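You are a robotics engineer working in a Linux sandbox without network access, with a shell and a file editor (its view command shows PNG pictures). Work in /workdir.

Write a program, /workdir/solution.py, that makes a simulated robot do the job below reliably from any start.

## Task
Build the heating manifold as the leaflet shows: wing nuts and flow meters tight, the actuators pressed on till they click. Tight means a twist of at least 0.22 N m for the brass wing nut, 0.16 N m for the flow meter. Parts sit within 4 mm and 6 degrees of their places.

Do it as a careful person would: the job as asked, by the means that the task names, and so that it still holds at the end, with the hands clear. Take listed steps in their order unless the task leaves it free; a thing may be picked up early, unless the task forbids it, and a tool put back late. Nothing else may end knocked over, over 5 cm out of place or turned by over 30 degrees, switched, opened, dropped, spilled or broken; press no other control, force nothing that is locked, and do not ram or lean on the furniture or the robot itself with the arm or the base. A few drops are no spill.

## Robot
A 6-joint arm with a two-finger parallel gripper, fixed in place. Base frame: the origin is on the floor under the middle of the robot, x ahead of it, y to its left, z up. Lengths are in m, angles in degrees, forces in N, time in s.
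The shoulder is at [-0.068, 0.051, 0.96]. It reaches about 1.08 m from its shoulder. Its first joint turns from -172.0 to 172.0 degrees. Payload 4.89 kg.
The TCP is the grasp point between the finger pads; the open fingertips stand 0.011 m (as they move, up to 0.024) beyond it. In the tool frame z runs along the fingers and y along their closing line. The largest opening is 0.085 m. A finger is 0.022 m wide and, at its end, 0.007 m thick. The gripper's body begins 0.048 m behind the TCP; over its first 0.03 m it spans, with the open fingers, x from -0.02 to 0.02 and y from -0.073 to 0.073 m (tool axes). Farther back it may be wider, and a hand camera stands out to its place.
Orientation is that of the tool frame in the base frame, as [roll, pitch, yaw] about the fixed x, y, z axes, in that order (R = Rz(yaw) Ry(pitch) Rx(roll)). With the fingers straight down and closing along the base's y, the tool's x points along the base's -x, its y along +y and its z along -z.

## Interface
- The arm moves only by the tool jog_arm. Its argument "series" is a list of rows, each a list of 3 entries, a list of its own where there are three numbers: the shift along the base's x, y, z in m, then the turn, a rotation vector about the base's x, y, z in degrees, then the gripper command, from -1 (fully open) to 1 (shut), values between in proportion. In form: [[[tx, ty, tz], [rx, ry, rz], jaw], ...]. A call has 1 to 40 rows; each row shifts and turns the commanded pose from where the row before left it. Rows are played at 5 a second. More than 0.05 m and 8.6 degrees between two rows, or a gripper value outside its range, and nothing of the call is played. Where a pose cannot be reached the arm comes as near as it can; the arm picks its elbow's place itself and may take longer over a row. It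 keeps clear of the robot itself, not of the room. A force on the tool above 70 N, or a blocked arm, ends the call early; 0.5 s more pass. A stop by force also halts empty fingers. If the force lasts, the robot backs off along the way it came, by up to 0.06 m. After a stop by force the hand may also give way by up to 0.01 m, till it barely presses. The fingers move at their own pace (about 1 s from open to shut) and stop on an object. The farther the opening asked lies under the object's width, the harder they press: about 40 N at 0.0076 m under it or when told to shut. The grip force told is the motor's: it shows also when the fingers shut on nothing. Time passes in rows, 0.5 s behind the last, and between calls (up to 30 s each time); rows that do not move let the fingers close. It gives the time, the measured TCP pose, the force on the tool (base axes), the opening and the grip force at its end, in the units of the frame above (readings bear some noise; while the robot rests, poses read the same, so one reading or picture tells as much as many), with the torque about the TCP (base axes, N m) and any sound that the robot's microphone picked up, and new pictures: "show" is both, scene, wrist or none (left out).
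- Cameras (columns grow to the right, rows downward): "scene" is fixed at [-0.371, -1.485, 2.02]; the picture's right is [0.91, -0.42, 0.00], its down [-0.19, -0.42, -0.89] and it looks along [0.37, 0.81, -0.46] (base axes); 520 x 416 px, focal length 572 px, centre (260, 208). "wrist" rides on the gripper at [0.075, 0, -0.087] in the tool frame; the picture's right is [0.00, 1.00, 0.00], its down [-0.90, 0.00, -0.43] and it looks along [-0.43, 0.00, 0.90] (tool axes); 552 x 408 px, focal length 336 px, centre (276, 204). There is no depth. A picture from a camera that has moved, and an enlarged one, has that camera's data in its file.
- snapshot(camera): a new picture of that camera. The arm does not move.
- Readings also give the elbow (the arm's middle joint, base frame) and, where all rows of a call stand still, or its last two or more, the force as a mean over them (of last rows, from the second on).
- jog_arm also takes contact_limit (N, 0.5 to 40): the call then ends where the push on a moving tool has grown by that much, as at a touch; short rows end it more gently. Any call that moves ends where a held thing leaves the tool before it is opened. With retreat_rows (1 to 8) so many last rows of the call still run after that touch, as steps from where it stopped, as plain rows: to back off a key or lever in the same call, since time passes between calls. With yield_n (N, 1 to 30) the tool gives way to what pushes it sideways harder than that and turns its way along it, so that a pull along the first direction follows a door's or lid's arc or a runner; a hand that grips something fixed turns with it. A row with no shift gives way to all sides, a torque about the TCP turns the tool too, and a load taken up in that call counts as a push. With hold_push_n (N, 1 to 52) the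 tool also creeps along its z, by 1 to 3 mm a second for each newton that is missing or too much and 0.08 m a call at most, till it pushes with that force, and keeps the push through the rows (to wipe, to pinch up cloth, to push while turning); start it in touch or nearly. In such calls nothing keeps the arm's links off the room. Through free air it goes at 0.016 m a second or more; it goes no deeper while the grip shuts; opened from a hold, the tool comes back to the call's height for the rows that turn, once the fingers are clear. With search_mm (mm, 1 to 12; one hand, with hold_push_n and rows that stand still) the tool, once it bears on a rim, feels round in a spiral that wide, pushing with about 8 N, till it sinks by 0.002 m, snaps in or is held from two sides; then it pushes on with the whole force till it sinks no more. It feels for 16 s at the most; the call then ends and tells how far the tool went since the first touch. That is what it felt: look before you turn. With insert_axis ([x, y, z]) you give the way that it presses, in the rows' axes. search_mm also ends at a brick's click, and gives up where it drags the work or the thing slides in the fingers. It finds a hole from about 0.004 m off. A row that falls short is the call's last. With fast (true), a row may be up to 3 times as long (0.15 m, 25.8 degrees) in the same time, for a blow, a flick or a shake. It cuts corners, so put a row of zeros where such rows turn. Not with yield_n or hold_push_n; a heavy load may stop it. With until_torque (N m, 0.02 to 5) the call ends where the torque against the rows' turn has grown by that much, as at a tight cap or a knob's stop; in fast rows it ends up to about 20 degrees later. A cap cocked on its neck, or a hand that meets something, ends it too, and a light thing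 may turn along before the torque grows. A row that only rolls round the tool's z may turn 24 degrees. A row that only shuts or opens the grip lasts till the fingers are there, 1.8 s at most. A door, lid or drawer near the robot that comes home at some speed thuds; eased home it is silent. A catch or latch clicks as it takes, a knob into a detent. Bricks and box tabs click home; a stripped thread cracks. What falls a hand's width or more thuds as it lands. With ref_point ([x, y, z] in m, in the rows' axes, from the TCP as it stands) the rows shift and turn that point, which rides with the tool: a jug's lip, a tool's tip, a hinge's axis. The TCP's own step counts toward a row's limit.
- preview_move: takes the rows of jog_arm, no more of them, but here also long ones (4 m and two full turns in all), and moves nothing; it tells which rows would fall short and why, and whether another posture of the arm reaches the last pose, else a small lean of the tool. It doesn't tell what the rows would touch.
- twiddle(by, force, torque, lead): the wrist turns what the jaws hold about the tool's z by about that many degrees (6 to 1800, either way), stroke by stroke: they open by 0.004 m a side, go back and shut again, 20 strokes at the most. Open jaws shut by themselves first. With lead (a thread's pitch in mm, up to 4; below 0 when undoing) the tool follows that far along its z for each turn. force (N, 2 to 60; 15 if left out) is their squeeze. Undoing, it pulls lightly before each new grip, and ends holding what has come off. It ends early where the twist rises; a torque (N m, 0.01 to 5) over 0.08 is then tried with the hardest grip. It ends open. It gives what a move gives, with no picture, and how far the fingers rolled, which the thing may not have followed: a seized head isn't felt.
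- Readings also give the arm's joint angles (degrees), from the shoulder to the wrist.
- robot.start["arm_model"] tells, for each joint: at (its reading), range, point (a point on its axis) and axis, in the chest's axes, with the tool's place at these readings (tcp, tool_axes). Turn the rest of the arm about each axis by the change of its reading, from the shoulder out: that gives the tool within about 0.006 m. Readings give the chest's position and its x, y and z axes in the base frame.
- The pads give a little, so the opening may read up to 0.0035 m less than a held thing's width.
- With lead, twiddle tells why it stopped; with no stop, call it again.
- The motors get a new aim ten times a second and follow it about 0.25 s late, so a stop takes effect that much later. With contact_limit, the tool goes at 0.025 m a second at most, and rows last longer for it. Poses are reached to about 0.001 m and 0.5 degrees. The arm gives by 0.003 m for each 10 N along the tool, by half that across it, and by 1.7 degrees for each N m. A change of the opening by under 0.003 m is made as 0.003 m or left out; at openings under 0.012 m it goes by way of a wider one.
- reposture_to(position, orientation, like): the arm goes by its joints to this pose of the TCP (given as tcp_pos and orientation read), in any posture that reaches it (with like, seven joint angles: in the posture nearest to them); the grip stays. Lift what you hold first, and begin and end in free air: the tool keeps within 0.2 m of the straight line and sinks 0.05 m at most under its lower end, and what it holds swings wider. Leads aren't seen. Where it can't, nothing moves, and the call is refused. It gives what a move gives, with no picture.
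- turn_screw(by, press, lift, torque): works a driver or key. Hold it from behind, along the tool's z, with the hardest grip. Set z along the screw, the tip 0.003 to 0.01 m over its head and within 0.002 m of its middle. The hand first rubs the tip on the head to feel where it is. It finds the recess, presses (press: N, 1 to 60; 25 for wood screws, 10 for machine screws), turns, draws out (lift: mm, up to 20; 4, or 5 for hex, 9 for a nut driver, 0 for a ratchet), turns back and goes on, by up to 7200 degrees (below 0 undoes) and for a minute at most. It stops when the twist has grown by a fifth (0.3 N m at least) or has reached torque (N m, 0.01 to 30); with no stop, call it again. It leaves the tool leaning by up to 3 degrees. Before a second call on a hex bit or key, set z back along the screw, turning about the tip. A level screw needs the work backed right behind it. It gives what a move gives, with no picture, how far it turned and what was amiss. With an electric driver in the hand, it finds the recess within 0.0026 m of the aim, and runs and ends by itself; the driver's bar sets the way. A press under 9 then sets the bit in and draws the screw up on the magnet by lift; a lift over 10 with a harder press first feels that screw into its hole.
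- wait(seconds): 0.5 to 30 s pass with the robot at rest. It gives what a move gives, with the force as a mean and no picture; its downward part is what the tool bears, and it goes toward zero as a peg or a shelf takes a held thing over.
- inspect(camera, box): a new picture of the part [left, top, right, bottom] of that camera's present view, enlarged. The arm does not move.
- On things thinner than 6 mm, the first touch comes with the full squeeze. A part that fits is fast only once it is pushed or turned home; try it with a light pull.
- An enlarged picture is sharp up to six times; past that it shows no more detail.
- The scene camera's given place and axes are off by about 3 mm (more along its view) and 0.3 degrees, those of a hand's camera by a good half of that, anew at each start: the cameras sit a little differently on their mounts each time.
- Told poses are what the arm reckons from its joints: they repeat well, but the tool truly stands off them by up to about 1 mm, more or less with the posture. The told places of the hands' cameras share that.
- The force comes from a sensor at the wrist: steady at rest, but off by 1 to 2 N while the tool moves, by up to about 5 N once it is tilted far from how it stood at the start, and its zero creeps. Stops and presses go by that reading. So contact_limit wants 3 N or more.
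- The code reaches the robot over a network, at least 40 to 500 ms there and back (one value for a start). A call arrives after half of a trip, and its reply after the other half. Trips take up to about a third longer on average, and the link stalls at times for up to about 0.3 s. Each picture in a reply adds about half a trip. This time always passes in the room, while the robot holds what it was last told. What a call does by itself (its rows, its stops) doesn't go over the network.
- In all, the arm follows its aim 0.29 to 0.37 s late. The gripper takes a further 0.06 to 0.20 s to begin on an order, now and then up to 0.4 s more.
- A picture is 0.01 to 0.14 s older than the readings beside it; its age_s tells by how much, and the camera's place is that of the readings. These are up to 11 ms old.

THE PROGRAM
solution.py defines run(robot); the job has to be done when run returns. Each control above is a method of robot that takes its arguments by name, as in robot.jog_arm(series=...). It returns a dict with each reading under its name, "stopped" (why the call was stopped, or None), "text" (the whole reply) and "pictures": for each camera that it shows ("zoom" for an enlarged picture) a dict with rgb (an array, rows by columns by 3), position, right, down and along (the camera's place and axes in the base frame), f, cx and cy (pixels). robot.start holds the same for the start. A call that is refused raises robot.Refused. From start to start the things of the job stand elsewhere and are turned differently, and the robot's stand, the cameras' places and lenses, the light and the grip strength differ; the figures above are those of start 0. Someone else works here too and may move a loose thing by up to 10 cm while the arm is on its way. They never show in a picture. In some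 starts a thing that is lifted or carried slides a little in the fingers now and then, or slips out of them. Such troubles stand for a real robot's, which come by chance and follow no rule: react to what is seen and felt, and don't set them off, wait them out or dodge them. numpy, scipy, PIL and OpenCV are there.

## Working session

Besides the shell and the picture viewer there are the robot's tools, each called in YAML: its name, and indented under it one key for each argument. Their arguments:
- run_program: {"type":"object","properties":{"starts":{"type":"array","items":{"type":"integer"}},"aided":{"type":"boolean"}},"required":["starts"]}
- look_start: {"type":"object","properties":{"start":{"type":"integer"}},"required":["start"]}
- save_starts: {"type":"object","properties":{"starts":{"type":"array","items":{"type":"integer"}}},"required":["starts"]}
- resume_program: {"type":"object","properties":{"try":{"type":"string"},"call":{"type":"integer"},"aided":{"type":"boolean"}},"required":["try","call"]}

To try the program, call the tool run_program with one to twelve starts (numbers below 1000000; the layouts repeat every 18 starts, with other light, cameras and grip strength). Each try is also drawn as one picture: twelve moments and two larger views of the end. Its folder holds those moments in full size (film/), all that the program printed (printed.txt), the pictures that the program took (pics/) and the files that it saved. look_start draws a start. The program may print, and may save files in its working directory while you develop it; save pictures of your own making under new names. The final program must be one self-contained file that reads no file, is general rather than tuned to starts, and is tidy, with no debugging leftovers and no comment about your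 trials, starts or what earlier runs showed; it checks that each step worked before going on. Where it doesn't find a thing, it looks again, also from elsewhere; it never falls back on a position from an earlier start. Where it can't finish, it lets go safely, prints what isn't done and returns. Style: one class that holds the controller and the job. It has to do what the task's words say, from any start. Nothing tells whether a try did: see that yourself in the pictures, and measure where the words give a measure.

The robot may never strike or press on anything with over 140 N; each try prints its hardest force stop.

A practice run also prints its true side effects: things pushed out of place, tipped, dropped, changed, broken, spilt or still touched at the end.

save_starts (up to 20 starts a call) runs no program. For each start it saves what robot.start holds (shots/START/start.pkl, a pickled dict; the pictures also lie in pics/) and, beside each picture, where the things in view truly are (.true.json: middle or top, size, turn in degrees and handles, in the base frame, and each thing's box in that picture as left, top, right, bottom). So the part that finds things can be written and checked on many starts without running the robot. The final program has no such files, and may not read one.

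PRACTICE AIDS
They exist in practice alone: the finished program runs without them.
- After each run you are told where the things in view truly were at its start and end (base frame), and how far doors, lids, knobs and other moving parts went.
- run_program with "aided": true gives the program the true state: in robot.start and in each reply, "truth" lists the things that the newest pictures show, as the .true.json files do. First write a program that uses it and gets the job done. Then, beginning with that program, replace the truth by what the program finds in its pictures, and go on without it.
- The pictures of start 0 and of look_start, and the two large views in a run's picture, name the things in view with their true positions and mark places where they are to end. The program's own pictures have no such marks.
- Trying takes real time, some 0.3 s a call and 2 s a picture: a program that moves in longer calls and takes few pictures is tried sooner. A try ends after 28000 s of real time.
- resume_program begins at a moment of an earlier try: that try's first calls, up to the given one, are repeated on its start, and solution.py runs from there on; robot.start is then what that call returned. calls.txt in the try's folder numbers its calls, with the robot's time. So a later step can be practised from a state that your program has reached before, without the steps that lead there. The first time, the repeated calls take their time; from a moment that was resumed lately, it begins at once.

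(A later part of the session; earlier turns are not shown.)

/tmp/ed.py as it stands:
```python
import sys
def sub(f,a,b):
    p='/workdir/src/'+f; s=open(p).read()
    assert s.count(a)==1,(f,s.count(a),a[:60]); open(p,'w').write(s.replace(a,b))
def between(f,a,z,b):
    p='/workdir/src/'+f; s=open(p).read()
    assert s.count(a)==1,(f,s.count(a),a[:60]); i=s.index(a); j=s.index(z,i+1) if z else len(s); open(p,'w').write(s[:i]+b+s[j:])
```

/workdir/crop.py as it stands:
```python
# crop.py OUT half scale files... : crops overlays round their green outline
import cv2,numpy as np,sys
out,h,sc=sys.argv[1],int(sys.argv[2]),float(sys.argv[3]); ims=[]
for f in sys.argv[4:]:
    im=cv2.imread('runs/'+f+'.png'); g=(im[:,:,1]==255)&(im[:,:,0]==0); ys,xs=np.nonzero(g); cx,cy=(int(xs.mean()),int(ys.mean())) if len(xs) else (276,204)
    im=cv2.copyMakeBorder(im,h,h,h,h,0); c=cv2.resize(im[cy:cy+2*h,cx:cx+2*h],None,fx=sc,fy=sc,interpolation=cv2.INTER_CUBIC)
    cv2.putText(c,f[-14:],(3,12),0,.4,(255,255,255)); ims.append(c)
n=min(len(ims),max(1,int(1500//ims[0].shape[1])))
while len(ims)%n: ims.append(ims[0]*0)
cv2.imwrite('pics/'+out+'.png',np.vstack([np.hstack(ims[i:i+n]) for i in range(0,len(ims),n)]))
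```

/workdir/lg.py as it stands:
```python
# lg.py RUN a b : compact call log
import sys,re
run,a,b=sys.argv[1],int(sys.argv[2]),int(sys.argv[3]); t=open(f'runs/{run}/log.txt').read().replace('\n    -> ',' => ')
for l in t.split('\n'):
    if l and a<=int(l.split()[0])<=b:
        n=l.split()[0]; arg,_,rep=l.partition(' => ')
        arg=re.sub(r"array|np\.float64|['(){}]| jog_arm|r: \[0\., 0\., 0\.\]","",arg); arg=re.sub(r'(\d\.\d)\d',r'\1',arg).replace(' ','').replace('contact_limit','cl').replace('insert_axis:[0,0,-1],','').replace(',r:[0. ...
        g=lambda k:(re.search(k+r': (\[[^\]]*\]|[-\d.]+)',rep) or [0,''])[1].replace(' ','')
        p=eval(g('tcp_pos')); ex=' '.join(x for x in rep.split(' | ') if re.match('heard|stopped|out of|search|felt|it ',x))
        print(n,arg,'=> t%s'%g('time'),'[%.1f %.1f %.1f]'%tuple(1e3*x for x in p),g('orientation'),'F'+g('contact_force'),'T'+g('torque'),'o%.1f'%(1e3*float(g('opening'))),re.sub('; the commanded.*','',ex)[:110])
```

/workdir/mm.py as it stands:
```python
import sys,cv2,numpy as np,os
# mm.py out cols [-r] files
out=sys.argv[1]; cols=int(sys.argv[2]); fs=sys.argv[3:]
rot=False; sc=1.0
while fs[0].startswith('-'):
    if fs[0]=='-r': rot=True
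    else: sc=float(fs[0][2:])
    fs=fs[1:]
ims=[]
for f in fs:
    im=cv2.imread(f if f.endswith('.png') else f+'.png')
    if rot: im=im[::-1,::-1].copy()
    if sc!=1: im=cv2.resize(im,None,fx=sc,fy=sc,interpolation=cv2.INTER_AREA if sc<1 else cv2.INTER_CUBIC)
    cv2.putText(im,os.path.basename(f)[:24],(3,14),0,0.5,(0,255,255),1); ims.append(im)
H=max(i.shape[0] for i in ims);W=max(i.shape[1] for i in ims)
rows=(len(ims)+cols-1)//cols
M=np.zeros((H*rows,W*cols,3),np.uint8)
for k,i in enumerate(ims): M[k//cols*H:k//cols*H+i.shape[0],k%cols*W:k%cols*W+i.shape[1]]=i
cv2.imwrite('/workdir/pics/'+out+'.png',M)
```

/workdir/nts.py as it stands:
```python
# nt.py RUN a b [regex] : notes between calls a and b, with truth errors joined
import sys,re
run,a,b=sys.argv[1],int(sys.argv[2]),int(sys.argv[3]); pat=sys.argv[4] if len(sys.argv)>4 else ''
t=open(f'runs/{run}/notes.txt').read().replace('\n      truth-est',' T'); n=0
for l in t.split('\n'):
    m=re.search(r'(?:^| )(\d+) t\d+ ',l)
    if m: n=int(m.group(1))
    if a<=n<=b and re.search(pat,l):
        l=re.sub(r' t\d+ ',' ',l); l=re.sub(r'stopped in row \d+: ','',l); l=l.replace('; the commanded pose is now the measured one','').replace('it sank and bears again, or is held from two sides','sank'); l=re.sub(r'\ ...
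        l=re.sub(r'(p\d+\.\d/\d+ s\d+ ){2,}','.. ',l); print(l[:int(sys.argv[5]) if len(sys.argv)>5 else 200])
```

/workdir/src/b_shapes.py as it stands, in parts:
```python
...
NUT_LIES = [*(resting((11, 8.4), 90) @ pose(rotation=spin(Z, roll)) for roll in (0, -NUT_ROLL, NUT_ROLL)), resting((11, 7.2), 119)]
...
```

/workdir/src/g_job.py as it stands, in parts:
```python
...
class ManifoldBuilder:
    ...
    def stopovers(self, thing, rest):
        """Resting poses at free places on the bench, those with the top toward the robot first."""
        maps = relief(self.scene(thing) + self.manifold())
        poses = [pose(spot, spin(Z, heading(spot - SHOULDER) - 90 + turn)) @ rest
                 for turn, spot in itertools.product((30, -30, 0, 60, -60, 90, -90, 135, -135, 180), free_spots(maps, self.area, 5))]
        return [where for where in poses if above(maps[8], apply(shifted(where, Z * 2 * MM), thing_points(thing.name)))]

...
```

run_program:
  starts: [0,4,9,10,14,16]
  aided: true

```text
start 0: the program ran to its end; ended at 1455 s after 565 calls; force stops 0; side effects: none; picture: runs/026_start0/film.png
truly, at the start (base frame, m): manifold frame middle [0.552, 0.66, 0.785], turned -51.0 degrees; flow bar middle [0.401, 0.459, 0.78], turned -46.0 degrees; return bar middle [0.457, 0.514, 0.78], turned -46.0 degrees; bar clamp middle [0.593, 0.342, 0.75], turned 133.0 degrees; bar clamp middle [0.644, 0.246, 0.75], turned -145.0 degrees; lock ring middle [0.424, 0.863, 0.747], turned 125.0 degrees; lock ring middle [0.215, 0.605, 0.747], turned 64.0 degrees; lock ring middle [0.256, 0.643, 0.747], turned -46.0 degrees; brass wing nut middle [0.712, 0.296, 0.748], turned 146.0 degrees; flow meter middle [0.284, 0.737, 0.752], turned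 -113.0 degrees; valve actuator middle [0.703, 0.443, 0.761], turned -110.0 degrees; flow meter middle [0.188, 0.711, 0.752], turned 168.0 degrees; valve actuator middle [0.77, 0.334, 0.761], turned 71.0 degrees; valve actuator middle [0.861, 0.29, 0.761], turned 128.0 degrees; valve actuator middle [0.886, 0.453, 0.761], turned 37.0 degrees; timber rest middle [0.44, 0.474, 0.75], turned -46.0 degrees
truly, at the end (base frame, m): manifold frame middle [0.552, 0.66, 0.785], turned -51.0 degrees; flow bar middle [0.575, 0.702, 0.794], turned -51.0 degrees; return bar middle [0.505, 0.646, 0.794], turned -51.0 degrees; bar clamp middle [0.637, 0.557, 0.809], turned -51.0 degrees; bar clamp middle [0.466, 0.765, 0.809], turned 129.0 degrees; lock ring middle [0.632, 0.63, 0.843], turned 76.0 degrees; lock ring middle [0.601, 0.67, 0.843], turned 15.0 degrees; lock ring middle [0.569, 0.707, 0.843], turned -96.0 degrees; brass wing nut middle [0.636, 0.555, 0.83], turned -47.0 degrees; flow meter middle [0.57, 0.708, 0.843], turned -42.0 degrees; valve actuator middle [0.5, 0.652, 0.838], turned -67.0 degrees; valve actuator middle [0.531, 0.613, 0.838], turned -65.0 degrees; flow meter middle [0.633, 0.63, 0.843], turned 163.0 degrees; valve actuator middle [0.468, 0.691, 0.838], turned 129.0 degrees; flow meter middle [0.601, 0.669, 0.843], turned -109.0 degrees; valve actuator middle [0.563, 0.574, 0.838], turned -57.0 degrees
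66 t153 SEARCH [ 0.8 -1.1 -0.8] stopped in row 3: it sank and bears again, or is held from two sides; the commanded pose is now the measured one
467 t1217 SEARCH [-0.   2.4  0.8] None
511 t1330 SEARCH [ 1.1 -0.5 -0.2] stopped in row 3: it sank and bears again, or is held from two sides; the commanded pose is now the measured one
DONE

start 4: the program ran to its end; ended at 1669 s after 634 calls; force stops 0; side effects: none; picture: runs/026_start4/film.png
truly, at the start (base frame, m): manifold frame middle [0.541, 0.541, 0.785], turned -45.0 degrees; flow bar middle [0.35, 0.412, 0.78], turned -45.0 degrees; return bar middle [0.405, 0.468, 0.78], turned -45.0 degrees; bar clamp middle [0.58, 0.281, 0.75], turned -30.0 degrees; bar clamp middle [0.709, 0.094, 0.75], turned -154.0 degrees; lock ring middle [0.247, 0.959, 0.747], turned -171.0 degrees; lock ring middle [0.433, 0.77, 0.747], turned 118.0 degrees; lock ring middle [0.572, 0.694, 0.747], turned 55.0 degrees; lock ring middle [0.416, 0.694, 0.747], turned -15.0 degrees; brass wing nut middle [0.755, 0.451, 0.748], turned 166.0 degrees; brass wing nut middle [0.645, 0.181, 0.748], turned 128.0 degrees; flow meter middle [0.201, 0.76, 0.752], turned -78.0 degrees; valve actuator middle [0.838, 0.517, 0.761], turned 43.0 degrees; flow meter middle [0.239, 0.678, 0.752], turned 23.0 degrees; valve actuator middle [0.805, 0.397, 0.761], turned 128.0 degrees; flow meter middle [0.128, 0.638, 0.751], turned 167.0 degrees
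truly, at the end (base frame, m): manifold frame middle [0.541, 0.541, 0.785], turned -45.0 degrees; flow bar middle [0.56, 0.585, 0.794], turned -45.0 degrees; return bar middle [0.496, 0.523, 0.794], turned -45.0 degrees; bar clamp middle [0.636, 0.445, 0.809], turned 135.0 degrees; bar clamp middle [0.444, 0.636, 0.809], turned 135.0 degrees; lock ring middle [0.625, 0.52, 0.843], turned -76.0 degrees; lock ring middle [0.554, 0.59, 0.843], turned 67.0 degrees; lock ring middle [0.518, 0.626, 0.843], turned 22.0 degrees; lock ring middle [0.59, 0.555, 0.843], turned -71.0 degrees; brass wing nut middle [0.637, 0.446, 0.83], turned -96.0 degrees; brass wing nut middle [0.445, 0.636, 0.83], turned 36.0 degrees; flow meter middle [0.589, 0.555, 0.843], turned -116.0 degrees; valve actuator middle [0.526, 0.493, 0.838], turned -62.0 degrees; flow meter middle [0.554, 0.591, 0.843], turned -112.0 degrees; valve actuator middle [0.455, 0.564, 0.838], turned 66.0 degrees; valve actuator middle [0.561, 0.458, 0.838], turned -58.0 degrees
78 t186 SEARCH [ 1.  -1.7 -1.6] stopped in row 3: it sank and bears again, or is held from two sides; the commanded pose is now the measured one
90 t221 SEARCH [ 1.2 -1.7 -1.4] stopped in row 3: it sank and bears again, or is held from two sides; the commanded pose is now the measured one
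159 t418 TROUBLE the nut did not come down where it should
209 t542 TROUBLE no nut can be taken
437 t1166 TROUBLE the meter is not where it was
554 t1477 SEARCH [-2.4  1.4  4.1] None
563 t1489 AGAIN actuator
572 t1519 SEARCH [-2.   1.4  3.9] None
DONE

start 9: the program ran to its end; ended at 642 s after 293 calls; force stops 0; side effects: none; picture: runs/026_start9/film.png
truly, at the start (base frame, m): manifold frame middle [0.521, 0.588, 0.785], turned -49.0 degrees; flow bar middle [0.353, 0.433, 0.78], turned -45.0 degrees; return bar middle [0.408, 0.489, 0.78], turned -45.0 degrees; bar clamp middle [0.702, 0.295, 0.75], turned 1.0 degrees; bar clamp middle [0.534, 0.261, 0.75], turned -74.0 degrees; lock ring middle [0.197, 0.608, 0.747], turned 59.0 degrees; lock ring middle [0.129, 0.618, 0.747], turned 40.0 degrees; lock ring middle [0.093, 0.706, 0.747], turned -154.0 degrees; lock ring middle [0.394, 0.831, 0.747], turned -46.0 degrees; brass wing nut middle [0.759, 0.203, 0.748], turned 0.0 degrees; brass wing nut middle [0.877, 0.532, 0.748], turned -157.0 degrees; valve actuator middle [0.698, 0.093, 0.761], turned -129.0 degrees; flow meter middle [0.295, 0.679, 0.752], turned -163.0 degrees; valve actuator middle [0.764, 0.576, 0.761], turned 111.0 degrees; flow meter middle [0.19, 0.714, 0.752], turned 22.0 degrees; valve actuator middle [0.616, 0.357, 0.761], turned 133.0 degrees
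truly, at the end (base frame, m): manifold frame middle [0.521, 0.588, 0.785], turned -49.0 degrees; flow bar middle [0.545, 0.63, 0.794], turned -49.0 degrees; return bar middle [0.475, 0.572, 0.794], turned -49.0 degrees; bar clamp middle [0.434, 0.691, 0.809], turned -50.0 degrees; bar clamp middle [0.609, 0.485, 0.809], turned 131.0 degrees; lock ring middle [0.197, 0.608, 0.747], turned 59.0 degrees; lock ring middle [0.129, 0.618, 0.747], turned 40.0 degrees; lock ring middle [0.093, 0.706, 0.747], turned -154.0 degrees; lock ring middle [0.394, 0.831, 0.747], turned -46.0 degrees; brass wing nut middle [0.433, 0.69, 0.83], turned 46.0 degrees; brass wing nut middle [0.877, 0.532, 0.748], turned -157.0 degrees; valve actuator middle [0.698, 0.093, 0.761], turned -129.0 degrees; flow meter middle [0.295, 0.679, 0.752], turned -163.0 degrees; valve actuator middle [0.764, 0.576, 0.761], turned 111.0 degrees; flow meter middle [0.19, 0.714, 0.752], turned 22.0 degrees; valve actuator middle [0.616, 0.357, 0.761], turned 133.0 degrees
212 t473 TROUBLE the actuator is not where it was
225 t500 TROUBLE the actuator is not where it was
236 t521 TROUBLE no nut can be taken
249 t548 TROUBLE the actuator is not where it was
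262 t575 TROUBLE the actuator is not where it was
273 t595 TROUBLE no nut can be taken
282 t619 TROUBLE the actuator is not where it was
293 t642 TROUBLE no nut can be taken
EXC Trouble('no nut can be taken')

start 10: the program ran to its end; ended at 1479 s after 545 calls; force stops 0; side effects: none; picture: runs/026_start10/film.png
truly, at the start (base frame, m): manifold frame middle [0.505, 0.506, 0.785], turned -45.0 degrees; flow bar middle [0.353, 0.363, 0.78], turned -45.0 degrees; return bar middle [0.408, 0.418, 0.78], turned -45.0 degrees; bar clamp middle [0.682, 0.295, 0.75], turned 153.0 degrees; bar clamp middle [0.624, 0.065, 0.75], turned 57.0 degrees; brass wing nut middle [0.515, 0.185, 0.748], turned 155.0 degrees; brass wing nut middle [0.602, 0.191, 0.748], turned -107.0 degrees; valve actuator middle [0.891, 0.233, 0.761], turned 121.0 degrees; valve actuator middle [0.769, 0.221, 0.761], turned -52.0 degrees; valve actuator middle [0.748, 0.417, 0.761], turned 61.0 degrees; flow meter middle [0.405, 0.721, 0.752], turned -47.0 degrees; valve actuator middle [0.883, 0.38, 0.761], turned 44.0 degrees; timber rest middle [0.392, 0.378, 0.75], turned -45.0 degrees
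truly, at the end (base frame, m): manifold frame middle [0.505, 0.506, 0.785], turned -45.0 degrees; flow bar middle [0.525, 0.55, 0.794], turned -45.0 degrees; return bar middle [0.461, 0.486, 0.794], turned -45.0 degrees; bar clamp middle [0.6, 0.411, 0.809], turned -45.0 degrees; bar clamp middle [0.409, 0.602, 0.809], turned -45.0 degrees; lock ring middle [0.519, 0.556, 0.843], turned -80.0 degrees; lock ring middle [0.59, 0.486, 0.843], turned -136.0 degrees; lock ring middle [0.555, 0.52, 0.843], turned -157.0 degrees; brass wing nut middle [0.601, 0.411, 0.83], turned 20.0 degrees; valve actuator middle [0.455, 0.492, 0.838], turned -60.0 degrees; flow meter middle [0.555, 0.52, 0.843], turned -133.0 degrees; valve actuator middle [0.42, 0.527, 0.838], turned 75.0 degrees; flow meter middle [0.519, 0.555, 0.843], turned -117.0 degrees; valve actuator middle [0.491, 0.457, 0.838], turned -58.0 degrees; flow meter middle [0.59, 0.485, 0.843], turned -90.0 degrees; valve actuator middle [0.526, 0.422, 0.838], turned -68.0 degrees
153 t401 SEARCH [ 1.3 -1.1 -1.6] stopped in row 3: it sank and bears again, or is held from two sides; the commanded pose is now the measured one
250 t684 SEARCH [-0.8 -0.9 -0.8] stopped in row 3: it sank and bears again, or is held from two sides; the commanded pose is now the measured one
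450 t1228 SEARCH [2.4 2.  0.1] None
511 t1390 SEARCH [-0.5 -1.2 -1.1] None
DONE

start 14: the program ran to its end; ended at 2385 s after 1224 calls; force stops 0; side effects: none; picture: runs/026_start14/film.png
truly, at the start (base frame, m): manifold frame middle [0.612, 0.476, 0.785], turned 135.0 degrees; flow bar middle [0.443, 0.343, 0.78], turned -48.0 degrees; return bar middle [0.5, 0.396, 0.78], turned -48.0 degrees; bar clamp middle [0.715, 0.204, 0.75], turned 48.0 degrees; bar clamp middle [0.693, 0.083, 0.75], turned -147.0 degrees; brass wing nut middle [0.798, 0.216, 0.748], turned -139.0 degrees; brass wing nut middle [0.908, 0.216, 0.748], turned -81.0 degrees; valve actuator middle [0.875, 0.386, 0.761], turned 132.0 degrees; valve actuator middle [0.811, 0.114, 0.761], turned 65.0 degrees; valve actuator middle [0.858, 0.275, 0.761], turned 67.0 degrees; valve actuator middle [0.955, 0.413, 0.761], turned -103.0 degrees
truly, at the end (base frame, m): manifold frame middle [0.611, 0.476, 0.785], turned 135.0 degrees; flow bar middle [0.592, 0.433, 0.794], turned 135.0 degrees; return bar middle [0.656, 0.495, 0.794], turned 135.0 degrees; bar clamp middle [0.515, 0.57, 0.809], turned -46.0 degrees; bar clamp middle [0.707, 0.38, 0.809], turned -45.0 degrees; lock ring middle [0.37, 0.659, 0.747], turned -77.0 degrees; lock ring middle [0.439, 0.62, 0.747], turned -177.0 degrees; lock ring middle [0.487, 0.843, 0.747], turned -107.0 degrees; brass wing nut middle [0.515, 0.571, 0.83], turned 121.0 degrees; valve actuator middle [0.875, 0.386, 0.761], turned 132.0 degrees; flow meter middle [0.598, 0.427, 0.843], turned 75.0 degrees; valve actuator middle [0.811, 0.114, 0.761], turned 65.0 degrees; valve actuator middle [0.858, 0.275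, 0.761], turned 67.0 degrees; flow meter middle [0.634, 0.392, 0.843], turned -149.0 degrees; valve actuator middle [0.955, 0.413, 0.761], turned -103.0 degrees; meter holder middle [0.353, 0.764, 0.747], turned -45.0 degrees
125 t268 SEARCH [ 0.5 -2.2 -2. ] stopped in row 3: it sank and bears again, or is held from two sides; the commanded pose is now the measured one
145 t309 SEARCH [ 0.4 -2.  -0.5] stopped in row 3: it sank and bears again, or is held from two sides; the commanded pose is now the measured one
221 t496 SEARCH [ 1.6  0.4 -1.5] stopped in row 3: it sank and bears again, or is held from two sides; the commanded pose is now the measured one
288 t669 SEARCH [-3.  11.4  1.1] None
294 t674 AGAIN meter
312 t699 SEARCH [0.3 1.2 0.5] stopped in row 3: it sank and bears again, or is held from two sides; the commanded pose is now the measured one
317 t705 AGAIN meter
337 t736 TROUBLE the meter is not in its seat
475 t1025 SEARCH [-2.2  6.   2.7] stopped in row 3: it sank and bears again, or is held from two sides; the commanded pose is now the measured one
478 t1028 AGAIN meter
493 t1055 SEARCH [-2.3  6.1  2.8] stopped in row 3: it sank and bears again, or is held from two sides; the commanded pose is now the measured one
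496 t1058 AGAIN meter
510 t1084 SEARCH [-2.3  5.9  2.6] stopped in row 3: it sank and bears again, or is held from two sides; the commanded pose is now the measured one
513 t1087 AGAIN meter
528 t1113 SEARCH [ 0.3 -6.3  2.4] stopped in row 3: it sank and bears again, or is held from two sides; the commanded pose is now the measured one
531 t1116 AGAIN meter
532 t1117 TROUBLE the meter did not go into its seat
625 t1284 SEARCH [0.3 1.7 0.8] stopped in row 3: it sank and bears again, or is held from two sides; the commanded pose is now the measured one
727 t1522 TROUBLE no meter can be taken
798 t1643 TROUBLE no meter can be taken
869 t1764 TROUBLE no meter can be taken
940 t1889 TROUBLE no meter can be taken
1011 t2011 TROUBLE no meter can be taken
1082 t2136 TROUBLE no meter can be taken
1153 t2259 TROUBLE no meter can be taken
1224 t2384 TROUBLE no meter can be taken
EXC Trouble('no meter can be taken')

start 16: the program ran to its end; ended at 1362 s after 570 calls; force stops 0; side effects: none; picture: runs/026_start16/film.png
truly, at the start (base frame, m): manifold frame middle [0.447, 0.571, 0.785], turned -44.0 degrees; flow bar middle [0.313, 0.388, 0.78], turned -45.0 degrees; return bar middle [0.368, 0.443, 0.78], turned -45.0 degrees; bar clamp middle [0.686, 0.387, 0.75], turned 136.0 degrees; bar clamp middle [0.746, 0.24, 0.75], turned 71.0 degrees; lock ring middle [0.039, 0.919, 0.747], turned 65.0 degrees; lock ring middle [0.335, 0.893, 0.747], turned -124.0 degrees; lock ring middle [0.367, 0.971, 0.747], turned -175.0 degrees; lock ring middle [0.072, 0.826, 0.747], turned 167.0 degrees; brass wing nut middle [0.596, 0.379, 0.748], turned -169.0 degrees; brass wing nut middle [0.483, 0.207, 0.748], turned 152.0 degrees; flow meter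 middle [0.383, 0.825, 0.752], turned 112.0 degrees; valve actuator middle [0.614, 0.278, 0.761], turned 20.0 degrees; flow meter middle [0.28, 0.832, 0.752], turned 116.0 degrees; valve actuator middle [0.576, 0.177, 0.761], turned -5.0 degrees; flow meter middle [0.153, 0.682, 0.752], turned -179.0 degrees
truly, at the end (base frame, m): manifold frame middle [0.447, 0.571, 0.785], turned -44.0 degrees; flow bar middle [0.466, 0.615, 0.794], turned -44.0 degrees; return bar middle [0.404, 0.552, 0.794], turned -44.0 degrees; bar clamp middle [0.35, 0.666, 0.809], turned -44.0 degrees; bar clamp middle [0.543, 0.477, 0.809], turned -44.0 degrees; lock ring middle [0.461, 0.621, 0.843], turned 38.0 degrees; lock ring middle [0.497, 0.586, 0.843], turned -168.0 degrees; lock ring middle [0.532, 0.551, 0.843], turned -122.0 degrees; lock ring middle [0.424, 0.656, 0.843], turned 115.0 degrees; brass wing nut middle [0.544, 0.477, 0.83], turned -73.0 degrees; flow meter middle [0.532, 0.552, 0.843], turned -125.0 degrees; valve actuator middle [0.434, 0.522, 0.838], turned -75.0 degrees; flow meter middle [0.496, 0.586, 0.843], turned 145.0 degrees; valve actuator middle [0.398, 0.557, 0.838], turned -61.0 degrees; flow meter middle [0.461, 0.621, 0.843], turned -74.0 degrees; valve actuator middle [0.47, 0.487, 0.838], turned -61.0 degrees
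106 t245 SEARCH [ 0.2 -2.4 -1. ] stopped in row 3: it sank and bears again, or is held from two sides; the commanded pose is now the measured one
482 t1147 TROUBLE the fingers missed the ring
500 t1198 SEARCH [-1.6  0.3  0.5] stopped in row 3: it sank and bears again, or is held from two sides; the commanded pose is now the measured one
545 t1307 SEARCH [-0.  -1.7 -1.1] stopped in row 3: it sank and bears again, or is held from two sides; the commanded pose is now the measured one
564 t1351 SEARCH [-0.6 -1.8 -0.4] stopped in row 3: it sank and bears again, or is held from two sides; the commanded pose is now the measured one
DONE
```

```bash
cd /workdir
cp -r src /tmp/src_026; python3 nts.py 026_start14 265 345 '' 190; echo ...; python3 nts.py 026_start14 440 730 'plan|hover|taken|inhand|base|height|put|on top|TROUBLE|found|tight' 150
```

```text
.. p38.7/1 snug 2152 : the torque grew by th | s0 t 0.11 t 0.12 t 0.11 t 0.10 t 0.13 t 0.11 t 0.31 t 0.33 t 0.37 t 0.42 266 tight 2191 [-0.5 0.8 -1.6]
268 plan meter 0 meter final 45 2.87
270 hover meter 0.51 [-0.4 2.2 0. ] 0.09 T meter [0.1 -1.8 0.4]
272 taken meter 0.31 [-0.3 -0.3 0. ] T meter [1. -2. 0.4]
275 inhand meter 0.32 [-0.3 -0.5 0. ] T meter [-1.1 -1. 0.6]
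275 base 0.70 [0.6 1.2 -0. ] 0.33 T frame [-0.6 0.8 -0.1]
279 height meter 0.95
288 SEARCH [-3. 11.4 1.1] None
288 height meter 1.10
294 AGAIN meter
297 inhand meter 0.34 [-0.1 -0.1 0. ] T meter [-0.2 -1.6 0.8]
297 base 0.74 [0.2 0.3 -0. ] 0.03 T frame [-0.6 -0.3 -0.1]
301 height meter 0.62
312 SEARCH [0.3 1.2 0.5] sank
312 height meter 0.48
317 AGAIN meter
320 inhand meter 0.33 [-0. -0. 0.] T meter [-0.9 -1.5 1.2]
320 base 0.69 [0.1 0. -0. ] 0.01 T frame [-0.7 -0.6 -0.1]
324 height meter 1.23
334 window -160 160
337 base 0.58 [-0.4 -0.3 -0. ] 0.08 T frame [-0.8 -0.6 -0.1]
337 on top meter 0.08 [0. -0.3 0. ] -7.81 T meter [36.8 38.5 -69.8]
337 TROUBLE the meter is not in its seat
340 base 0.42 [0.6 -0.9 -0. ] -0.36 T frame [-0.4 -0.3 -0.1]
...
.. p25.3/1 snug 1080 : the torque grew by th | s1 t 0.18 t 0.23 t 0.25 t 0.29 t 0.44 442 tight 1098 [-0. -0. 2.4]
444 plan meter 1 meter STOPOVER 0 0.00
446 hover meter 0.75 [0.7 -0.3 0. ] -0.05 T meter [-1.4 -0.5 0.4]
448 taken meter 0.53 [-0. -0.3 0. ] T meter [-1.1 -0.9 0.4]
451 inhand meter 0.66 [-0.2 -0.1 0. ] T meter [-0.5 -0.3 -0.1]
453 put meter -0.20
455 plan meter 1 meter final 38 2.99
457 hover meter 0.53 [5.3 0.4 0. ] -2.25 T meter [-1. -0.5 -0.6]
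457 plan meter 1 meter final 38 2.99
459 hover meter 0.45 [0.2 0. 0. ] 0.45 T meter [-1.4 -0.6 -0.6]
461 taken meter 0.32 [0.1 -0.2 0. ] T meter [-0.8 -0.6 -0.6]
464 inhand meter 0.35 [1. 0. -0.] T meter [-0.3 0.4 0.1]
464 base 0.63 [0.1 0.7 -0. ] -0.03 T frame [-0.4 -0.1 -0.1]
467 height meter 3.80
475 height meter 2.71
481 inhand meter 0.38 [0.2 -0. -0. ] T meter [-0.4 -0.8 -1. ]
481 base 0.66 [0. -0.2 -0. ] 0.03 T frame [-0.5 -0.7 -0.1]
485 height meter 3.70
493 height meter 2.79
499 inhand meter 0.34 [0.1 -0. -0. ] T meter [-0.8 -0.7 -0.7]
499 base 0.64 [-0.1 0.2 -0. ] -0.01 T frame [-0.5 -0.6 -0.1]
502 height meter 3.57
510 height meter 2.60
516 inhand meter 0.34 [0.2 0.1 -0. ] T meter [-1.1 -0.8 0.3]
516 base 0.63 [0.2 0.1 -0. ] -0.01 T frame [-0.4 -0.7 -0.1]
520 height meter 3.85
528 height meter 2.44
532 TROUBLE the meter did not go into its seat
535 inhand meter 0.38 [-0.6 -0.2 0. ] T meter [-0.5 2.2 1.2]
538 put meter 2.05
542 base 0.43 [0.2 -1.5 -0. ] -0.18 T frame [-0.5 -0.8 -0.1]
stock actuator 0.48 | stock ring 0.63 | stock meter 0.34 | stock actuator 0.75 | stock actuator 0.68 | stock actuator 0.67 | stock actuator 0.64 | sto
stock actuator 0.77 | stock actuator 0.70 | stock actuator 0.62 | stock actuator 0.59 | stock ring 0.75 | stock ring 0.75 | stock ring 0.75 | stock ri
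stock actuator 0.65 | stock actuator 0.54 | stock actuator 0.62 | stock actuator 0.62 | stock ring 0.58 | stock ring 0.77 | stock ring 0.74 | stock ri
608 hover meter 0.51 [1.3 1.3 0. ] 0.65 T meter [-1.7 -1.8 0.4]
610 taken meter 0.30 [0.3 -0.3 0. ] T meter [-0.3 -1.7 0.4]
613 inhand meter 0.44 [-0.2 -0. 0. ] T meter [-1.1 0.5 -0. ]
613 base 0.33 [-0.1 0.4 -0. ] -0.02 T frame [-0.8 0.6 -0.1]
616 height meter 2.60
625 height meter 0.85
633 base 0.62 [0.6 1. -0. ] 0.26 T frame [-0.8 0.2 -0.1]
633 on top meter 0.39 [0.2 -0.1 0. ] 1.00 T meter [-1.4 -0.5 -0.8]
.. p25.5/0 snug 1064 : the torque grew by th | s2 t 0.10 t 0.16 t 0.17 t 0.22 t 0.27 t 0.26 t 0.40 661 tight 1091 [0.1 1.1 0.7]
663 plan meter 2 meter STOPOVER 38 1.57
666 hover meter 0.68 [0.1 -1.3 0. ] 0.24 T meter [-0.3 -0.8 0.4]
668 taken meter 0.56 [-0.3 -0.5 0. ] T meter [-1. -0.2 0.4]
671 inhand meter 0.70 [-0.1 0.2 -0. ] T meter [-1. -0.3 0.4]
673 put meter -0.71
675 plan meter 2 meter final 38 2.99
677 hover meter 0.53 [0.7 0.8 0. ] 0.08 T meter [-0.7 -1. -0.6]
679 taken meter 0.34 [0.3 -0.3 0. ] T meter [-0.4 -1. -0.6]
682 inhand meter 0.38 [0.9 0.1 -0. ] T meter [0.1 0.1 -0.4]
682 base 0.46 [-0.5 0.3 -0. ] -0.09 T frame [-1. -0.8 -0.1]
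686 height meter 1.80
700 base 0.24 [-0.3 -0.3 -0. ] 0.31 T frame [-1.5 -1. -0.1]
700 on top meter 0.43 [-0.4 -0.1 0. ] 0.75 T meter [0.5 -0.7 -0.8]
.. p25.5/0 snug 1061 : the torque grew by th | s2 t 0.22 t 0.25 t 0.28 t 0.29 725 tight 1076 [0.1 -0.8 0.9]
727 TROUBLE no meter can be taken
730 base 0.46 [0.5 -1.1 -0. ] -0.49 T frame [-1.2 -1. -0.1]
```

```bash
cd /workdir && python3 nts.py 026_start9 195 240 '' 190; python3 nts.py 026_start4 145 215 '' 170
```

```text
.. p38.4/0 snug 2140 the torque grew by the | s1 t 0.19 t 0.23 t 0.35 t 0.40 208 tight 2155 [0.1 -0.3 -1. ]
210 plan nut 1 actuator STOPOVER 0 0.00
212 hover actuator 0.30 [1.2 0.6 0. ] 1.40 T actuator [0.2 -0.6 -0.5]
212 TROUBLE the actuator is not where it was
215 base 0.59 [-0. 0.5 -0. ] -0.01 T frame [1.1 -0.9 0.7]
stock actuator 0.45 | stock actuator 0.66 | stock nut 0.56 | 219 found actuator 0.53 [763.9 576.1]
223 found actuator 0.53 [764. 575.9]
223 plan nut 1 actuator STOPOVER 0 0.00
225 hover actuator 0.28 [0.2 1. 0. ] 1.53 T actuator [0.5 -0.6 -0.5]
225 TROUBLE the actuator is not where it was
228 base 0.60 [0.1 0.2 -0. ] 0.03 T frame [1.1 -1.4 0.7]
stock actuator 0.47 | stock actuator 0.61 | stock nut 0.54 | 232 found actuator 0.48 [764. 576.4]
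236 found actuator 0.48 [764.2 576.3]
236 TROUBLE no nut can be taken
239 base 0.59 [-0.2 -0.1 -0. ] -0.02 T frame [1. -1.6 0.7]
.. p38.8/1 snug 2137 the torque grew by the | s1 t 0.18 t 0.23 t 0.28 t 0.35 t 0.40 148 tight 2156 [1.2 -0.8 -1.5]
150 plan nut 1 nut STOPOVER 0 9.00
152 hover nut 0.61 [-0.2 -0.7 0. ] -4.83 T nut [0. -0.2 -0.4]
154 taken nut 0.70 [0.2 0.4 -0. ] T nut [0.1 -0.2 -0.4]
157 inhand nut 0.66 [0.1 -0.1 -0. ] T nut [-0.5 -0.4 0.1]
159 put nut 37.56
159 TROUBLE the nut did not come down where it should
162 inhand nut 0.76 [0.4 0.1 3.2] T nut [0.6 -0.2 0.6]
165 put nut -0.09
169 base 0.64 [-0. 0.4 -0. ] 0.11 T frame [1.6 -0.4 0.6]
stock actuator 0.66 | stock actuator 0.00 | stock actuator 0.42 | stock ring 0.72 | stock nut 0.52 | 173 found actuator 0.65 [641.3 270.3]
173 plan nut 1 actuator STOPOVER 0 0.00
175 hover actuator 0.82 [-3. -2.3 0. ] -2.74 T actuator [0.3 -0.1 -0.5]
177 taken actuator 0.64 [0.1 0.3 0. ] T actuator [0.3 -0.1 -0.5]
180 inhand actuator 0.41 [-0. 0.1 0. ] T actuator [-0.5 -0.2 -0.5]
183 put actuator 0.18
185 plan nut 1 actuator STOPOVER 8 0.06
187 hover actuator 0.48 [2.1 -0.3 0. ] 2.19 T actuator [-0.1 0.3 -0.5]
189 taken actuator 0.52 [0.4 0.3 -0. ] T actuator [0. 0.3 0.5]
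192 inhand actuator 0.34 [-0.2 0. 0. ] T actuator [0.6 0.5 -0.2]
195 put actuator 0.54
197 plan nut 1 ring STOPOVER 0 0.00
199 hover ring 0.71 [0.6 -0.2 0. ] 3.16 T ring [0.5 -0.1 -0.5]
201 taken ring 0.70 [0.4 0.2 0. ] T ring [0.6 -0.7 0.5]
204 inhand ring 0.74 [0. 0.1 0. ] T ring [0.7 0.1 -0.2]
207 put ring -0.41
209 TROUBLE no nut can be taken
212 base 0.66 [-0.5 0.2 -0. ] -0.03 T frame [1.7 -0.8 0.6]
```

```bash
cd /workdir && python3 lg.py 026_start14 276 336 | cut -c1-200 | sed 's/,jaw:1.0//; s/stopped in row [0-9]*: the force on the tool changed by as much as was asked/STOP/; s/ T\[[^]]*\]//'; python3 crop.py c1 90 2 026_start14/o270 026_start14/o272 026_start14/o275 026_start14/o297 026_start14/o320 026_start14/o464 026_start14/o481 026_start9/o212
```

```text
276 cl:6,n1,d:[1.7,0.7,-19.8],r:[0.0,0.1,0.3] => t645.5 [626.5 382.2 846.2] [180.0,-52.6,45.3] F[1.1,-1.5,-3.4] o25.5 
277 cl:6,n1,d:[-0.7,0.,0.3],r:[0.2,-0.2,-0.0] => t646.5 [625.5 381.9 846.0] [180.0,-52.6,45.3] F[1.2,-1.2,-4.2] o25.5 
278 cl:4,n1,d:[0.2,0.3,-13.1],r:[0.2,-0.2,-0.0] => t647.9 [625.1 381.9 840.1] [-179.7,-53.3,45.1] F[0.4,-1.6,-3.3] o25.5 stopped in row 1: the force on the tool changed by a
279 hold_push_n:3.8,n3,d:[0.,0.,0.] => t649.2 [625.0 381.8 839.6] [-179.7,-53.7,45.2] F[-2.5,-3.0,6.5] o25.5 
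280 n1,d:[0.,0.,1.5] => t650.1 [625.0 381.8 839.6] [-179.9,-53.3,45.5] F[-2.6,-2.4,2.8] o25.5 
281 n1,d:[0.,0.,1.0] => t651.1 [625.1 381.9 839.6] [-179.9,-53.2,45.5] F[-1.7,-2.3,0.8] o25.5 
282 n1,d:[0.,0.,0.7] => t652.1 [625.1 381.9 839.7] [-179.9,-53.0,45.5] F[-1.7,-2.2,-1.4] o25.5 
283 n1,d:[0.,0.,0.6] => t653.0 [625.1 381.9 839.7] [-179.9,-53.0,45.5] F[-1.8,-2.3,-1.3] o25.5 
284 n1,d:[0.,0.,0.6] => t653.9 [625.1 381.9 839.7] [-179.9,-52.9,45.5] F[-1.8,-2.6,-3.3] o25.5 
285 cl:4,n1,d:[3.,0.,0.] => t655.1 [625.0 381.9 839.9] [-179.9,-53.0,45.4] F[0.7,-1.3,-3.1] o25.5 STOP
286 cl:4,n1,d:[-3.,0.,0.] => t656.5 [623.1 381.3 840.0] [179.7,-53.0,45.5] F[1.6,-2.1,-3.6] o25.5 STOP
287 cl:4,n1,d:[1.9,0.6,-0.1],r:[0.1,0.1,0.2] => t657.4 [625.2 382.0 839.7] [-179.7,-53.2,44.9] F[1.3,-3.8,-3.9] o25.5 
288 hold_push_n:10,search_mm:4,n3,d:[0.,0.,0.] => t669.2 [620.0 370.7 839.4] [-176.5,-55.0,43.4] F[4.8,-1.3,3.6] o25.5 
289 n1,d:[0.,0.,1.1] => t670.1 [619.5 370.4 839.4] [-176.3,-54.9,43.3] F[2.7,-1.0,1.7] o25.5 
290 n1,d:[0.,0.,0.8] => t671.1 [619.5 370.4 839.5] [-176.2,-54.7,43.2] F[2.0,-1.0,-0.5] o25.5 
291 n1,d:[0.,0.,0.6] => t672.0 [619.5 370.4 839.5] [-176.2,-54.7,43.2] F[1.4,-0.8,-0.4] o25.5 
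292 n1,d:[0.,0.,0.6] => t673.0 [619.4 370.3 839.5] [-176.1,-54.5,43.1] F[1.5,-0.8,-2.8] o25.5 
293 cl:4,n1,d:[3.,0.,0.] => t673.9 [622.4 371.3 839.6] [-176.1,-54.5,43.1] F[1.2,-0.8,-3.9] o25.5 
294 cl:4,n1,d:[-3.,-1.,-0.1] => t674.9 [619.1 370.5 839.5] [-176.1,-54.5,43.1] F[1.2,-0.9,-3.6] o25.5 
295 n1,d:[0.,0.,21.6] => t675.8 [619.2 369.7 861.3] [-176.1,-54.5,43.1] F[1.0,-1.5,-3.9] o25.5 
296 n2,d:[6.5,12.5,4.2],r:[-2.7,-0.4,-0.9] => t677.0 [625.6 382.0 865.4] [-179.5,-52.8,44.8] F[0.7,-1.4,-3.4] o25.5 
297 show:wrist,n1,d:[0.,0.,0.] => t678.0 [625.6 382.0 865.3] [-179.4,-52.8,44.8] F[0.7,-1.3,-3.0] o25.5 
298 cl:6,n1,d:[0.3,0.5,-18.7],r:[-0.1,-0.3,0.0] => t679.7 [626.3 383.0 846.3] [179.4,-53.0,45.7] F[1.2,-0.8,-2.9] o25.5 
299 cl:6,n1,d:[-0.3,-0.5,0.2],r:[0.1,0.3,0.0] => t680.6 [626.3 383.0 846.3] [179.4,-52.9,45.7] F[1.4,-0.8,-3.0] o25.5 
300 cl:4,n1,d:[-0.3,-0.5,-13.4],r:[0.2,0.2,0.0] => t682.0 [625.0 381.8 839.6] [-179.4,-52.7,44.7] F[0.3,-1.7,-2.8] o25.5 stopped in row 1: the force on the tool changed by a
301 hold_push_n:5.0,n3,d:[0.,0.,0.] => t683.3 [625.0 381.8 839.4] [-179.6,-53.2,45.0] F[-2.4,-1.6,7.5] o25.5 
302 n1,d:[0.,0.,1.5] => t684.3 [625.1 381.9 839.5] [-179.8,-52.8,45.3] F[-2.2,-1.7,3.7] o25.5 
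303 n1,d:[0.,0.,1.0] => t685.2 [625.1 381.9 839.5] [-179.8,-52.8,45.3] F[-2.2,-1.2,3.8] o25.5 
304 n1,d:[0.,0.,1.0] => t686.2 [625.1 381.9 839.5] [-179.8,-52.7,45.3] F[-2.5,-1.7,1.5] o25.5 
305 n1,d:[0.,0.,0.6] => t687.1 [625.1 381.9 839.5] [-179.8,-52.6,45.3] F[-2.4,-1.8,-1.1] o25.5 
306 n1,d:[0.,0.,0.6] => t688.1 [625.2 382.0 839.5] [-179.8,-52.5,45.3] F[-2.6,-2.2,-3.1] o25.5 
307 cl:4,n1,d:[3.,0.,0.] => t689.2 [625.1 381.9 839.7] [-179.9,-52.6,45.3] F[0.6,-1.4,-2.2] o25.5 STOP
308 cl:4,n1,d:[-3.,0.,0.] => t690.5 [624.0 381.6 839.7] [-179.9,-52.6,45.3] F[1.7,-1.9,-3.7] o25.5 STOP
309 cl:4,n1,d:[0.,3.,0.] => t691.6 [624.2 381.7 839.7] [-179.9,-52.6,45.3] F[1.1,-1.5,-3.1] o25.5 STOP
310 cl:4,n1,d:[0.,-3.,0.] => t692.5 [623.9 379.6 839.9] [-179.9,-52.7,45.3] F[1.1,-0.4,-0.6] o25.5 
311 cl:4,n1,d:[0.3,2.1,-0.2],r:[-0.0,0.0,0.] => t693.5 [624.0 379.9 840.0] [180.0,-52.6,45.3] F[0.9,-2.9,-0.5] o25.5 
312 hold_push_n:10,search_mm:4,n3,d:[0.,0.,0.] => t699.5 [625.2 381.8 839.4] [179.7,-52.6,46.8] F[1.4,-2.3,-3.1] o25.5 stopped in row 3: it sank and bears again, or is held f
313 cl:4,n1,d:[3.,0.,0.] => t700.6 [625.3 381.7 839.6] [179.7,-52.7,46.9] F[0.9,-2.4,-2.7] o25.5 STOP
314 cl:4,n1,d:[-3.,0.,0.] => t701.7 [624.4 381.4 839.7] [179.6,-52.6,46.9] F[1.6,-1.6,-3.6] o25.5 STOP
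315 cl:4,n1,d:[0.,3.,0.] => t702.8 [625.1 381.6 839.8] [179.6,-52.6,46.9] F[1.5,-1.9,-3.7] o25.5 STOP
316 cl:4,n1,d:[0.,-3.,0.] => t703.8 [624.4 379.0 839.9] [179.8,-52.7,46.9] F[-0.9,0.3,-2.5] o25.5 
317 cl:4,n1,d:[0.7,2.6,-0.1],r:[-0.1,-0.0,-0.1] => t705.0 [624.8 380.4 839.7] [179.8,-52.6,46.8] F[-0.1,0.5,-3.2] o25.5 stopped in row 1: the force on the tool changed by as
318 n1,d:[0.,0.,21.9] => t706.0 [625.0 380.0 860.8] [179.7,-52.6,46.9] F[0.8,-1.7,-3.6] o25.5 
319 n2,d:[0.9,2.5,4.7],r:[0.3,-0.0,-1.3] => t707.2 [626.3 382.9 866.0] [179.7,-52.6,45.4] F[0.9,-2.2,-4.5] o25.5 
320 show:wrist,n1,d:[0.,0.,0.] => t708.1 [626.4 382.8 865.9] [179.7,-52.6,45.4] F[1.1,-2.2,-4.2] o25.5 
321 cl:6,n1,d:[-0.2,-0.2,-19.3],r:[0.3,-0.0,0.1] => t709.8 [625.6 382.5 847.1] [-180.0,-53.3,45.1] F[0.8,-1.3,-3.2] o25.5 
322 cl:6,n1,d:[0.5,0.0,-0.5],r:[-0.2,0.2,0.2] => t710.8 [625.8 382.5 846.1] [-179.6,-52.8,45.3] F[1.4,-1.9,-2.9] o25.5 
323 cl:4,n1,d:[0.3,0.0,-13.2],r:[-0.1,-0.2,-0.3] => t712.0 [626.8 383.2 842.7] [179.9,-53.0,45.8] F[1.6,-1.1,-1.8] o25.5 stopped in row 1: the force on the tool changed by as
324 hold_push_n:5.1,n3,d:[0.,0.,0.] => t713.4 [625.2 382.3 840.0] [179.8,-53.3,46.0] F[-1.5,-1.8,6.2] o25.5 
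325 n1,d:[0.,0.,1.3] => t714.3 [625.0 382.1 839.7] [179.9,-53.1,45.8] F[-1.9,-2.4,1.9] o25.5 
326 n1,d:[0.,0.,0.7] => t715.3 [625.0 382.1 839.6] [-180.0,-53.1,45.8] F[-1.8,-2.2,2.3] o25.5 
327 n1,d:[0.,0.,0.7] => t716.4 [625.1 382.1 839.6] [180.0,-53.0,45.8] F[-0.9,-2.0,0.6] o25.5 
328 n1,d:[0.,0.,0.6] => t717.3 [625.1 382.1 839.7] [180.0,-52.9,45.8] F[-1.4,-1.9,-2.0] o25.5 
329 cl:4,n1,d:[3.,0.,0.] => t718.5 [624.9 382.0 839.6] [179.9,-52.9,45.8] F[0.3,-0.9,-2.7] o25.5 STOP
330 cl:4,n1,d:[-3.,0.,0.] => t719.4 [623.4 381.3 839.9] [179.5,-53.0,46.0] F[3.0,-3.5,-2.9] o25.5 
331 cl:4,n1,d:[0.,3.,0.] => t720.5 [622.9 381.2 839.9] [179.1,-52.9,46.0] F[2.5,-2.6,-3.1] o25.5 STOP
332 cl:4,n1,d:[0.,-3.,0.] => t721.5 [622.0 379.5 839.9] [-179.7,-52.9,45.1] F[2.0,-0.6,-0.9] o25.5 
333 n1,d:[0.,0.,0.],jaw:0.1 => t722.9 [622.4 378.5 838.9] [-179.7,-52.9,45.1] F[1.5,-1.1,-3.5] o36.1 
334 n3,d:[0.1,-0.1,60.],jaw:0.1 => t724.2 [622.4 378.4 899.0] [-179.7,-52.8,45.1] F[1.4,-1.2,-2.9] o36.1 
335 n40,d:[23.6,17.2,72.0],r:[-125.5,-64.5,236.0],jaw:0.1 => t733.1 [645.6 396.1 971.6] [-173.6,-0.5,-35.7] F[0.4,-0.8,-1.2] o36.1 
336 n9,d:[-11.5,-3.4,-59.3],r:[-6.3,2.5,38.9],jaw:0.1 => t735.7 [634.4 392.7 912.2] [179.9,0.0,3.4] F[0.3,-0.8,0.0] o36.1 
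```

View /workdir/pics/c1.png

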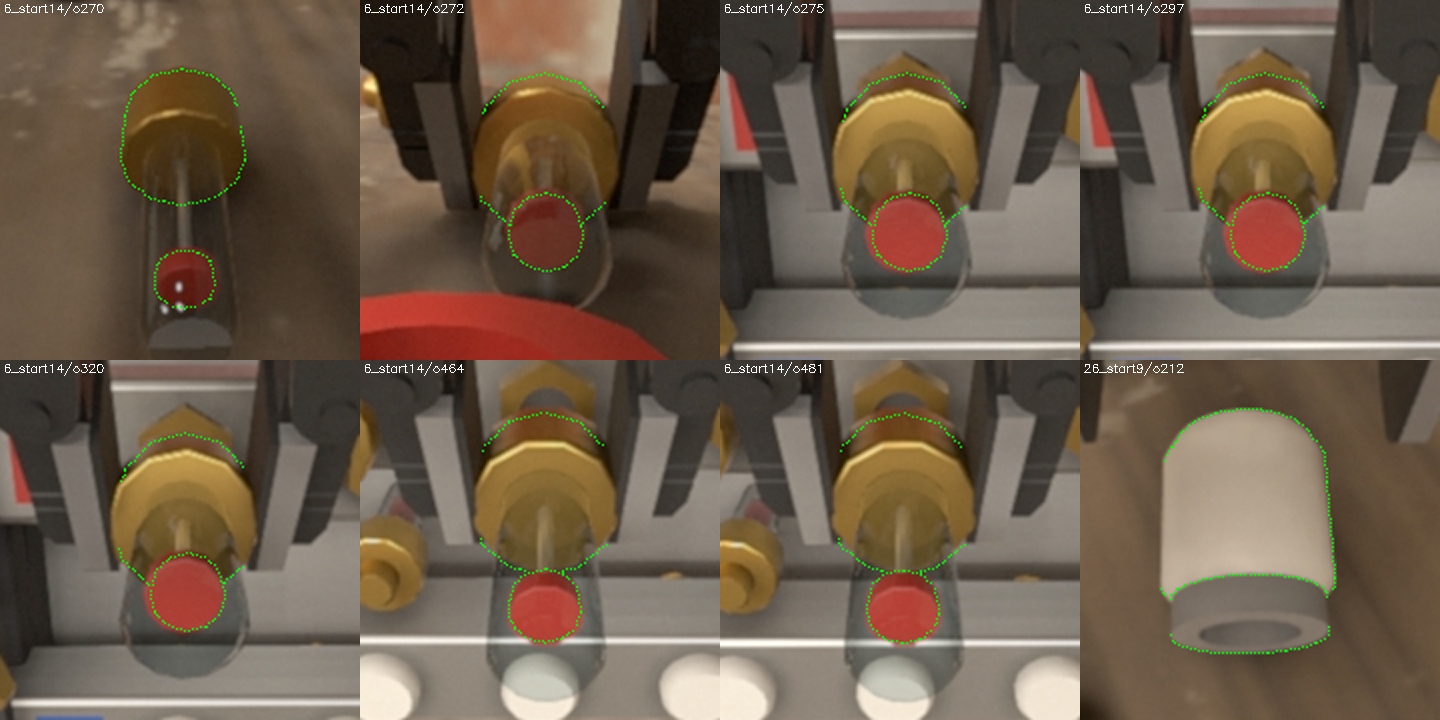

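```bash
cd /workdir && python3 lg.py 026_start14 464 478 | cut -c1-250 | sed 's/,jaw:1.0//; s/stopped in row [0-9]*: the force on the tool changed by as much as was asked/STOP/'; grep -A1 "^475 \|^288 " runs/026_start14/log.txt | grep -o "joint angles.*" | cut -c1-400; python3 mm.py c2 2 runs/026_start14/b464.png runs/026_start14/b275.png runs/026_start14/b337.png runs/026_start14/b340.png
```

```text
464 show:wrist,n1,d:[0.,0.,0.] => t1001.6 [589.4 416.3 864.4] [-179.8,-60.4,45.3] F[1.2,-1.1,-3.5] T[0.38,-0.14,0.18] o25.3 
465 cl:6,n1,d:[-1.1,0.4,-19.7],r:[-0.1,0.,-0.2] => t1003.4 [588.1 417.0 844.3] [-179.9,-60.4,45.3] F[1.7,-1.4,-3.9] T[0.44,-0.13,0.25] o25.3 
466 cl:4,n1,d:[0.1,-0.2,-13.3],r:[-0.1,0.0,-0.1] => t1004.7 [588.3 416.9 840.9] [179.2,-60.4,45.7] F[1.3,-1.8,-2.9] T[0.44,-0.12,0.26] o25.3 STOP
467 hold_push_n:4.1,n3,d:[0.,0.,0.] => t1006.0 [588.2 416.9 840.7] [179.2,-60.6,45.7] F[1.0,-1.1,6.5] T[0.53,-0.3,0.23] o25.3 
468 n1,d:[0.,0.,1.5] => t1007.0 [588.2 416.9 840.8] [179.3,-60.5,45.6] F[1.7,-1.9,3.7] T[0.56,-0.27,0.31] o25.3 
469 n1,d:[0.,0.,1.1] => t1008.0 [588.3 416.9 840.8] [179.4,-60.4,45.6] F[1.8,-1.9,1.7] T[0.52,-0.24,0.32] o25.3 
470 n1,d:[0.,0.,0.8] => t1008.9 [588.3 416.9 840.9] [179.5,-60.3,45.5] F[1.9,-2.0,-0.6] T[0.51,-0.19,0.33] o25.3 
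471 n1,d:[0.,0.,0.6] => t1009.9 [588.3 416.9 840.9] [179.5,-60.3,45.5] F[1.8,-1.8,-0.5] T[0.49,-0.19,0.29] o25.3 
472 n1,d:[0.,0.,0.6] => t1010.9 [588.4 416.9 841.0] [179.7,-60.2,45.3] F[1.8,-2.0,-2.6] T[0.49,-0.17,0.31] o25.3 
473 cl:4,n1,d:[3.,0.,0.] => t1011.8 [590.4 416.5 840.9] [179.8,-60.2,45.2] F[1.2,-1.0,-3.4] T[0.55,-0.17,0.27] o25.3 
474 cl:4,n1,d:[-2.,0.4,0.1],r:[-0.0,-0.0,0.0] => t1012.7 [589.4 416.9 840.8] [179.7,-60.1,45.2] F[1.7,-1.8,-4.2] T[0.5,-0.15,0.28] o25.3 
475 hold_push_n:10,search_mm:4,n3,d:[0.,0.,0.] => t1025.4 [584.8 411.3 839.5] [-179.9,-61.0,41.9] F[0.4,-1.2,-3.1] T[0.44,-0.12,0.26] o25.3 stopped in row 3: it sank and bears again, or is held from two sides
476 cl:4,n1,d:[3.,0.,0.] => t1026.5 [584.9 411.6 839.5] [-179.9,-61.0,41.9] F[0.6,-1.6,-3.5] T[0.47,-0.15,0.28] o25.3 STOP
477 cl:4,n1,d:[-3.,0.,0.] => t1027.5 [582.0 410.7 839.4] [-180.0,-61.0,41.9] F[0.9,-1.1,-3.4] T[0.37,-0.16,0.14] o25.3 
478 cl:4,n1,d:[2.9,0.9,0.1],r:[0.0,0.0,0.0] => t1028.4 [584.8 412.5 839.6] [-179.9,-60.9,41.9] F[0.8,-1.7,-3.1] T[0.38,-0.14,0.19] o25.3 
joint angles: [11.6, 41.7, 0.0, 121.3, 212.1, 61.1, 159.8] | joints allow a turn about the tool's z of: [10.0, -330.0] | the tool went since the first touch: [-0.0047, -0.0112, -0.0002]
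joint angles: [19.2, 46.0, 0.0, 122.5, 227.4, 70.1, 168.5] | joints allow a turn about the tool's z of: [0.0, -340.0] | the tool went since the first touch: [-0.0044, -0.0061, -0.0009] | stopped in row 3: it sank and bears again, or is held from two sides; the commanded pose is now the measured one
```

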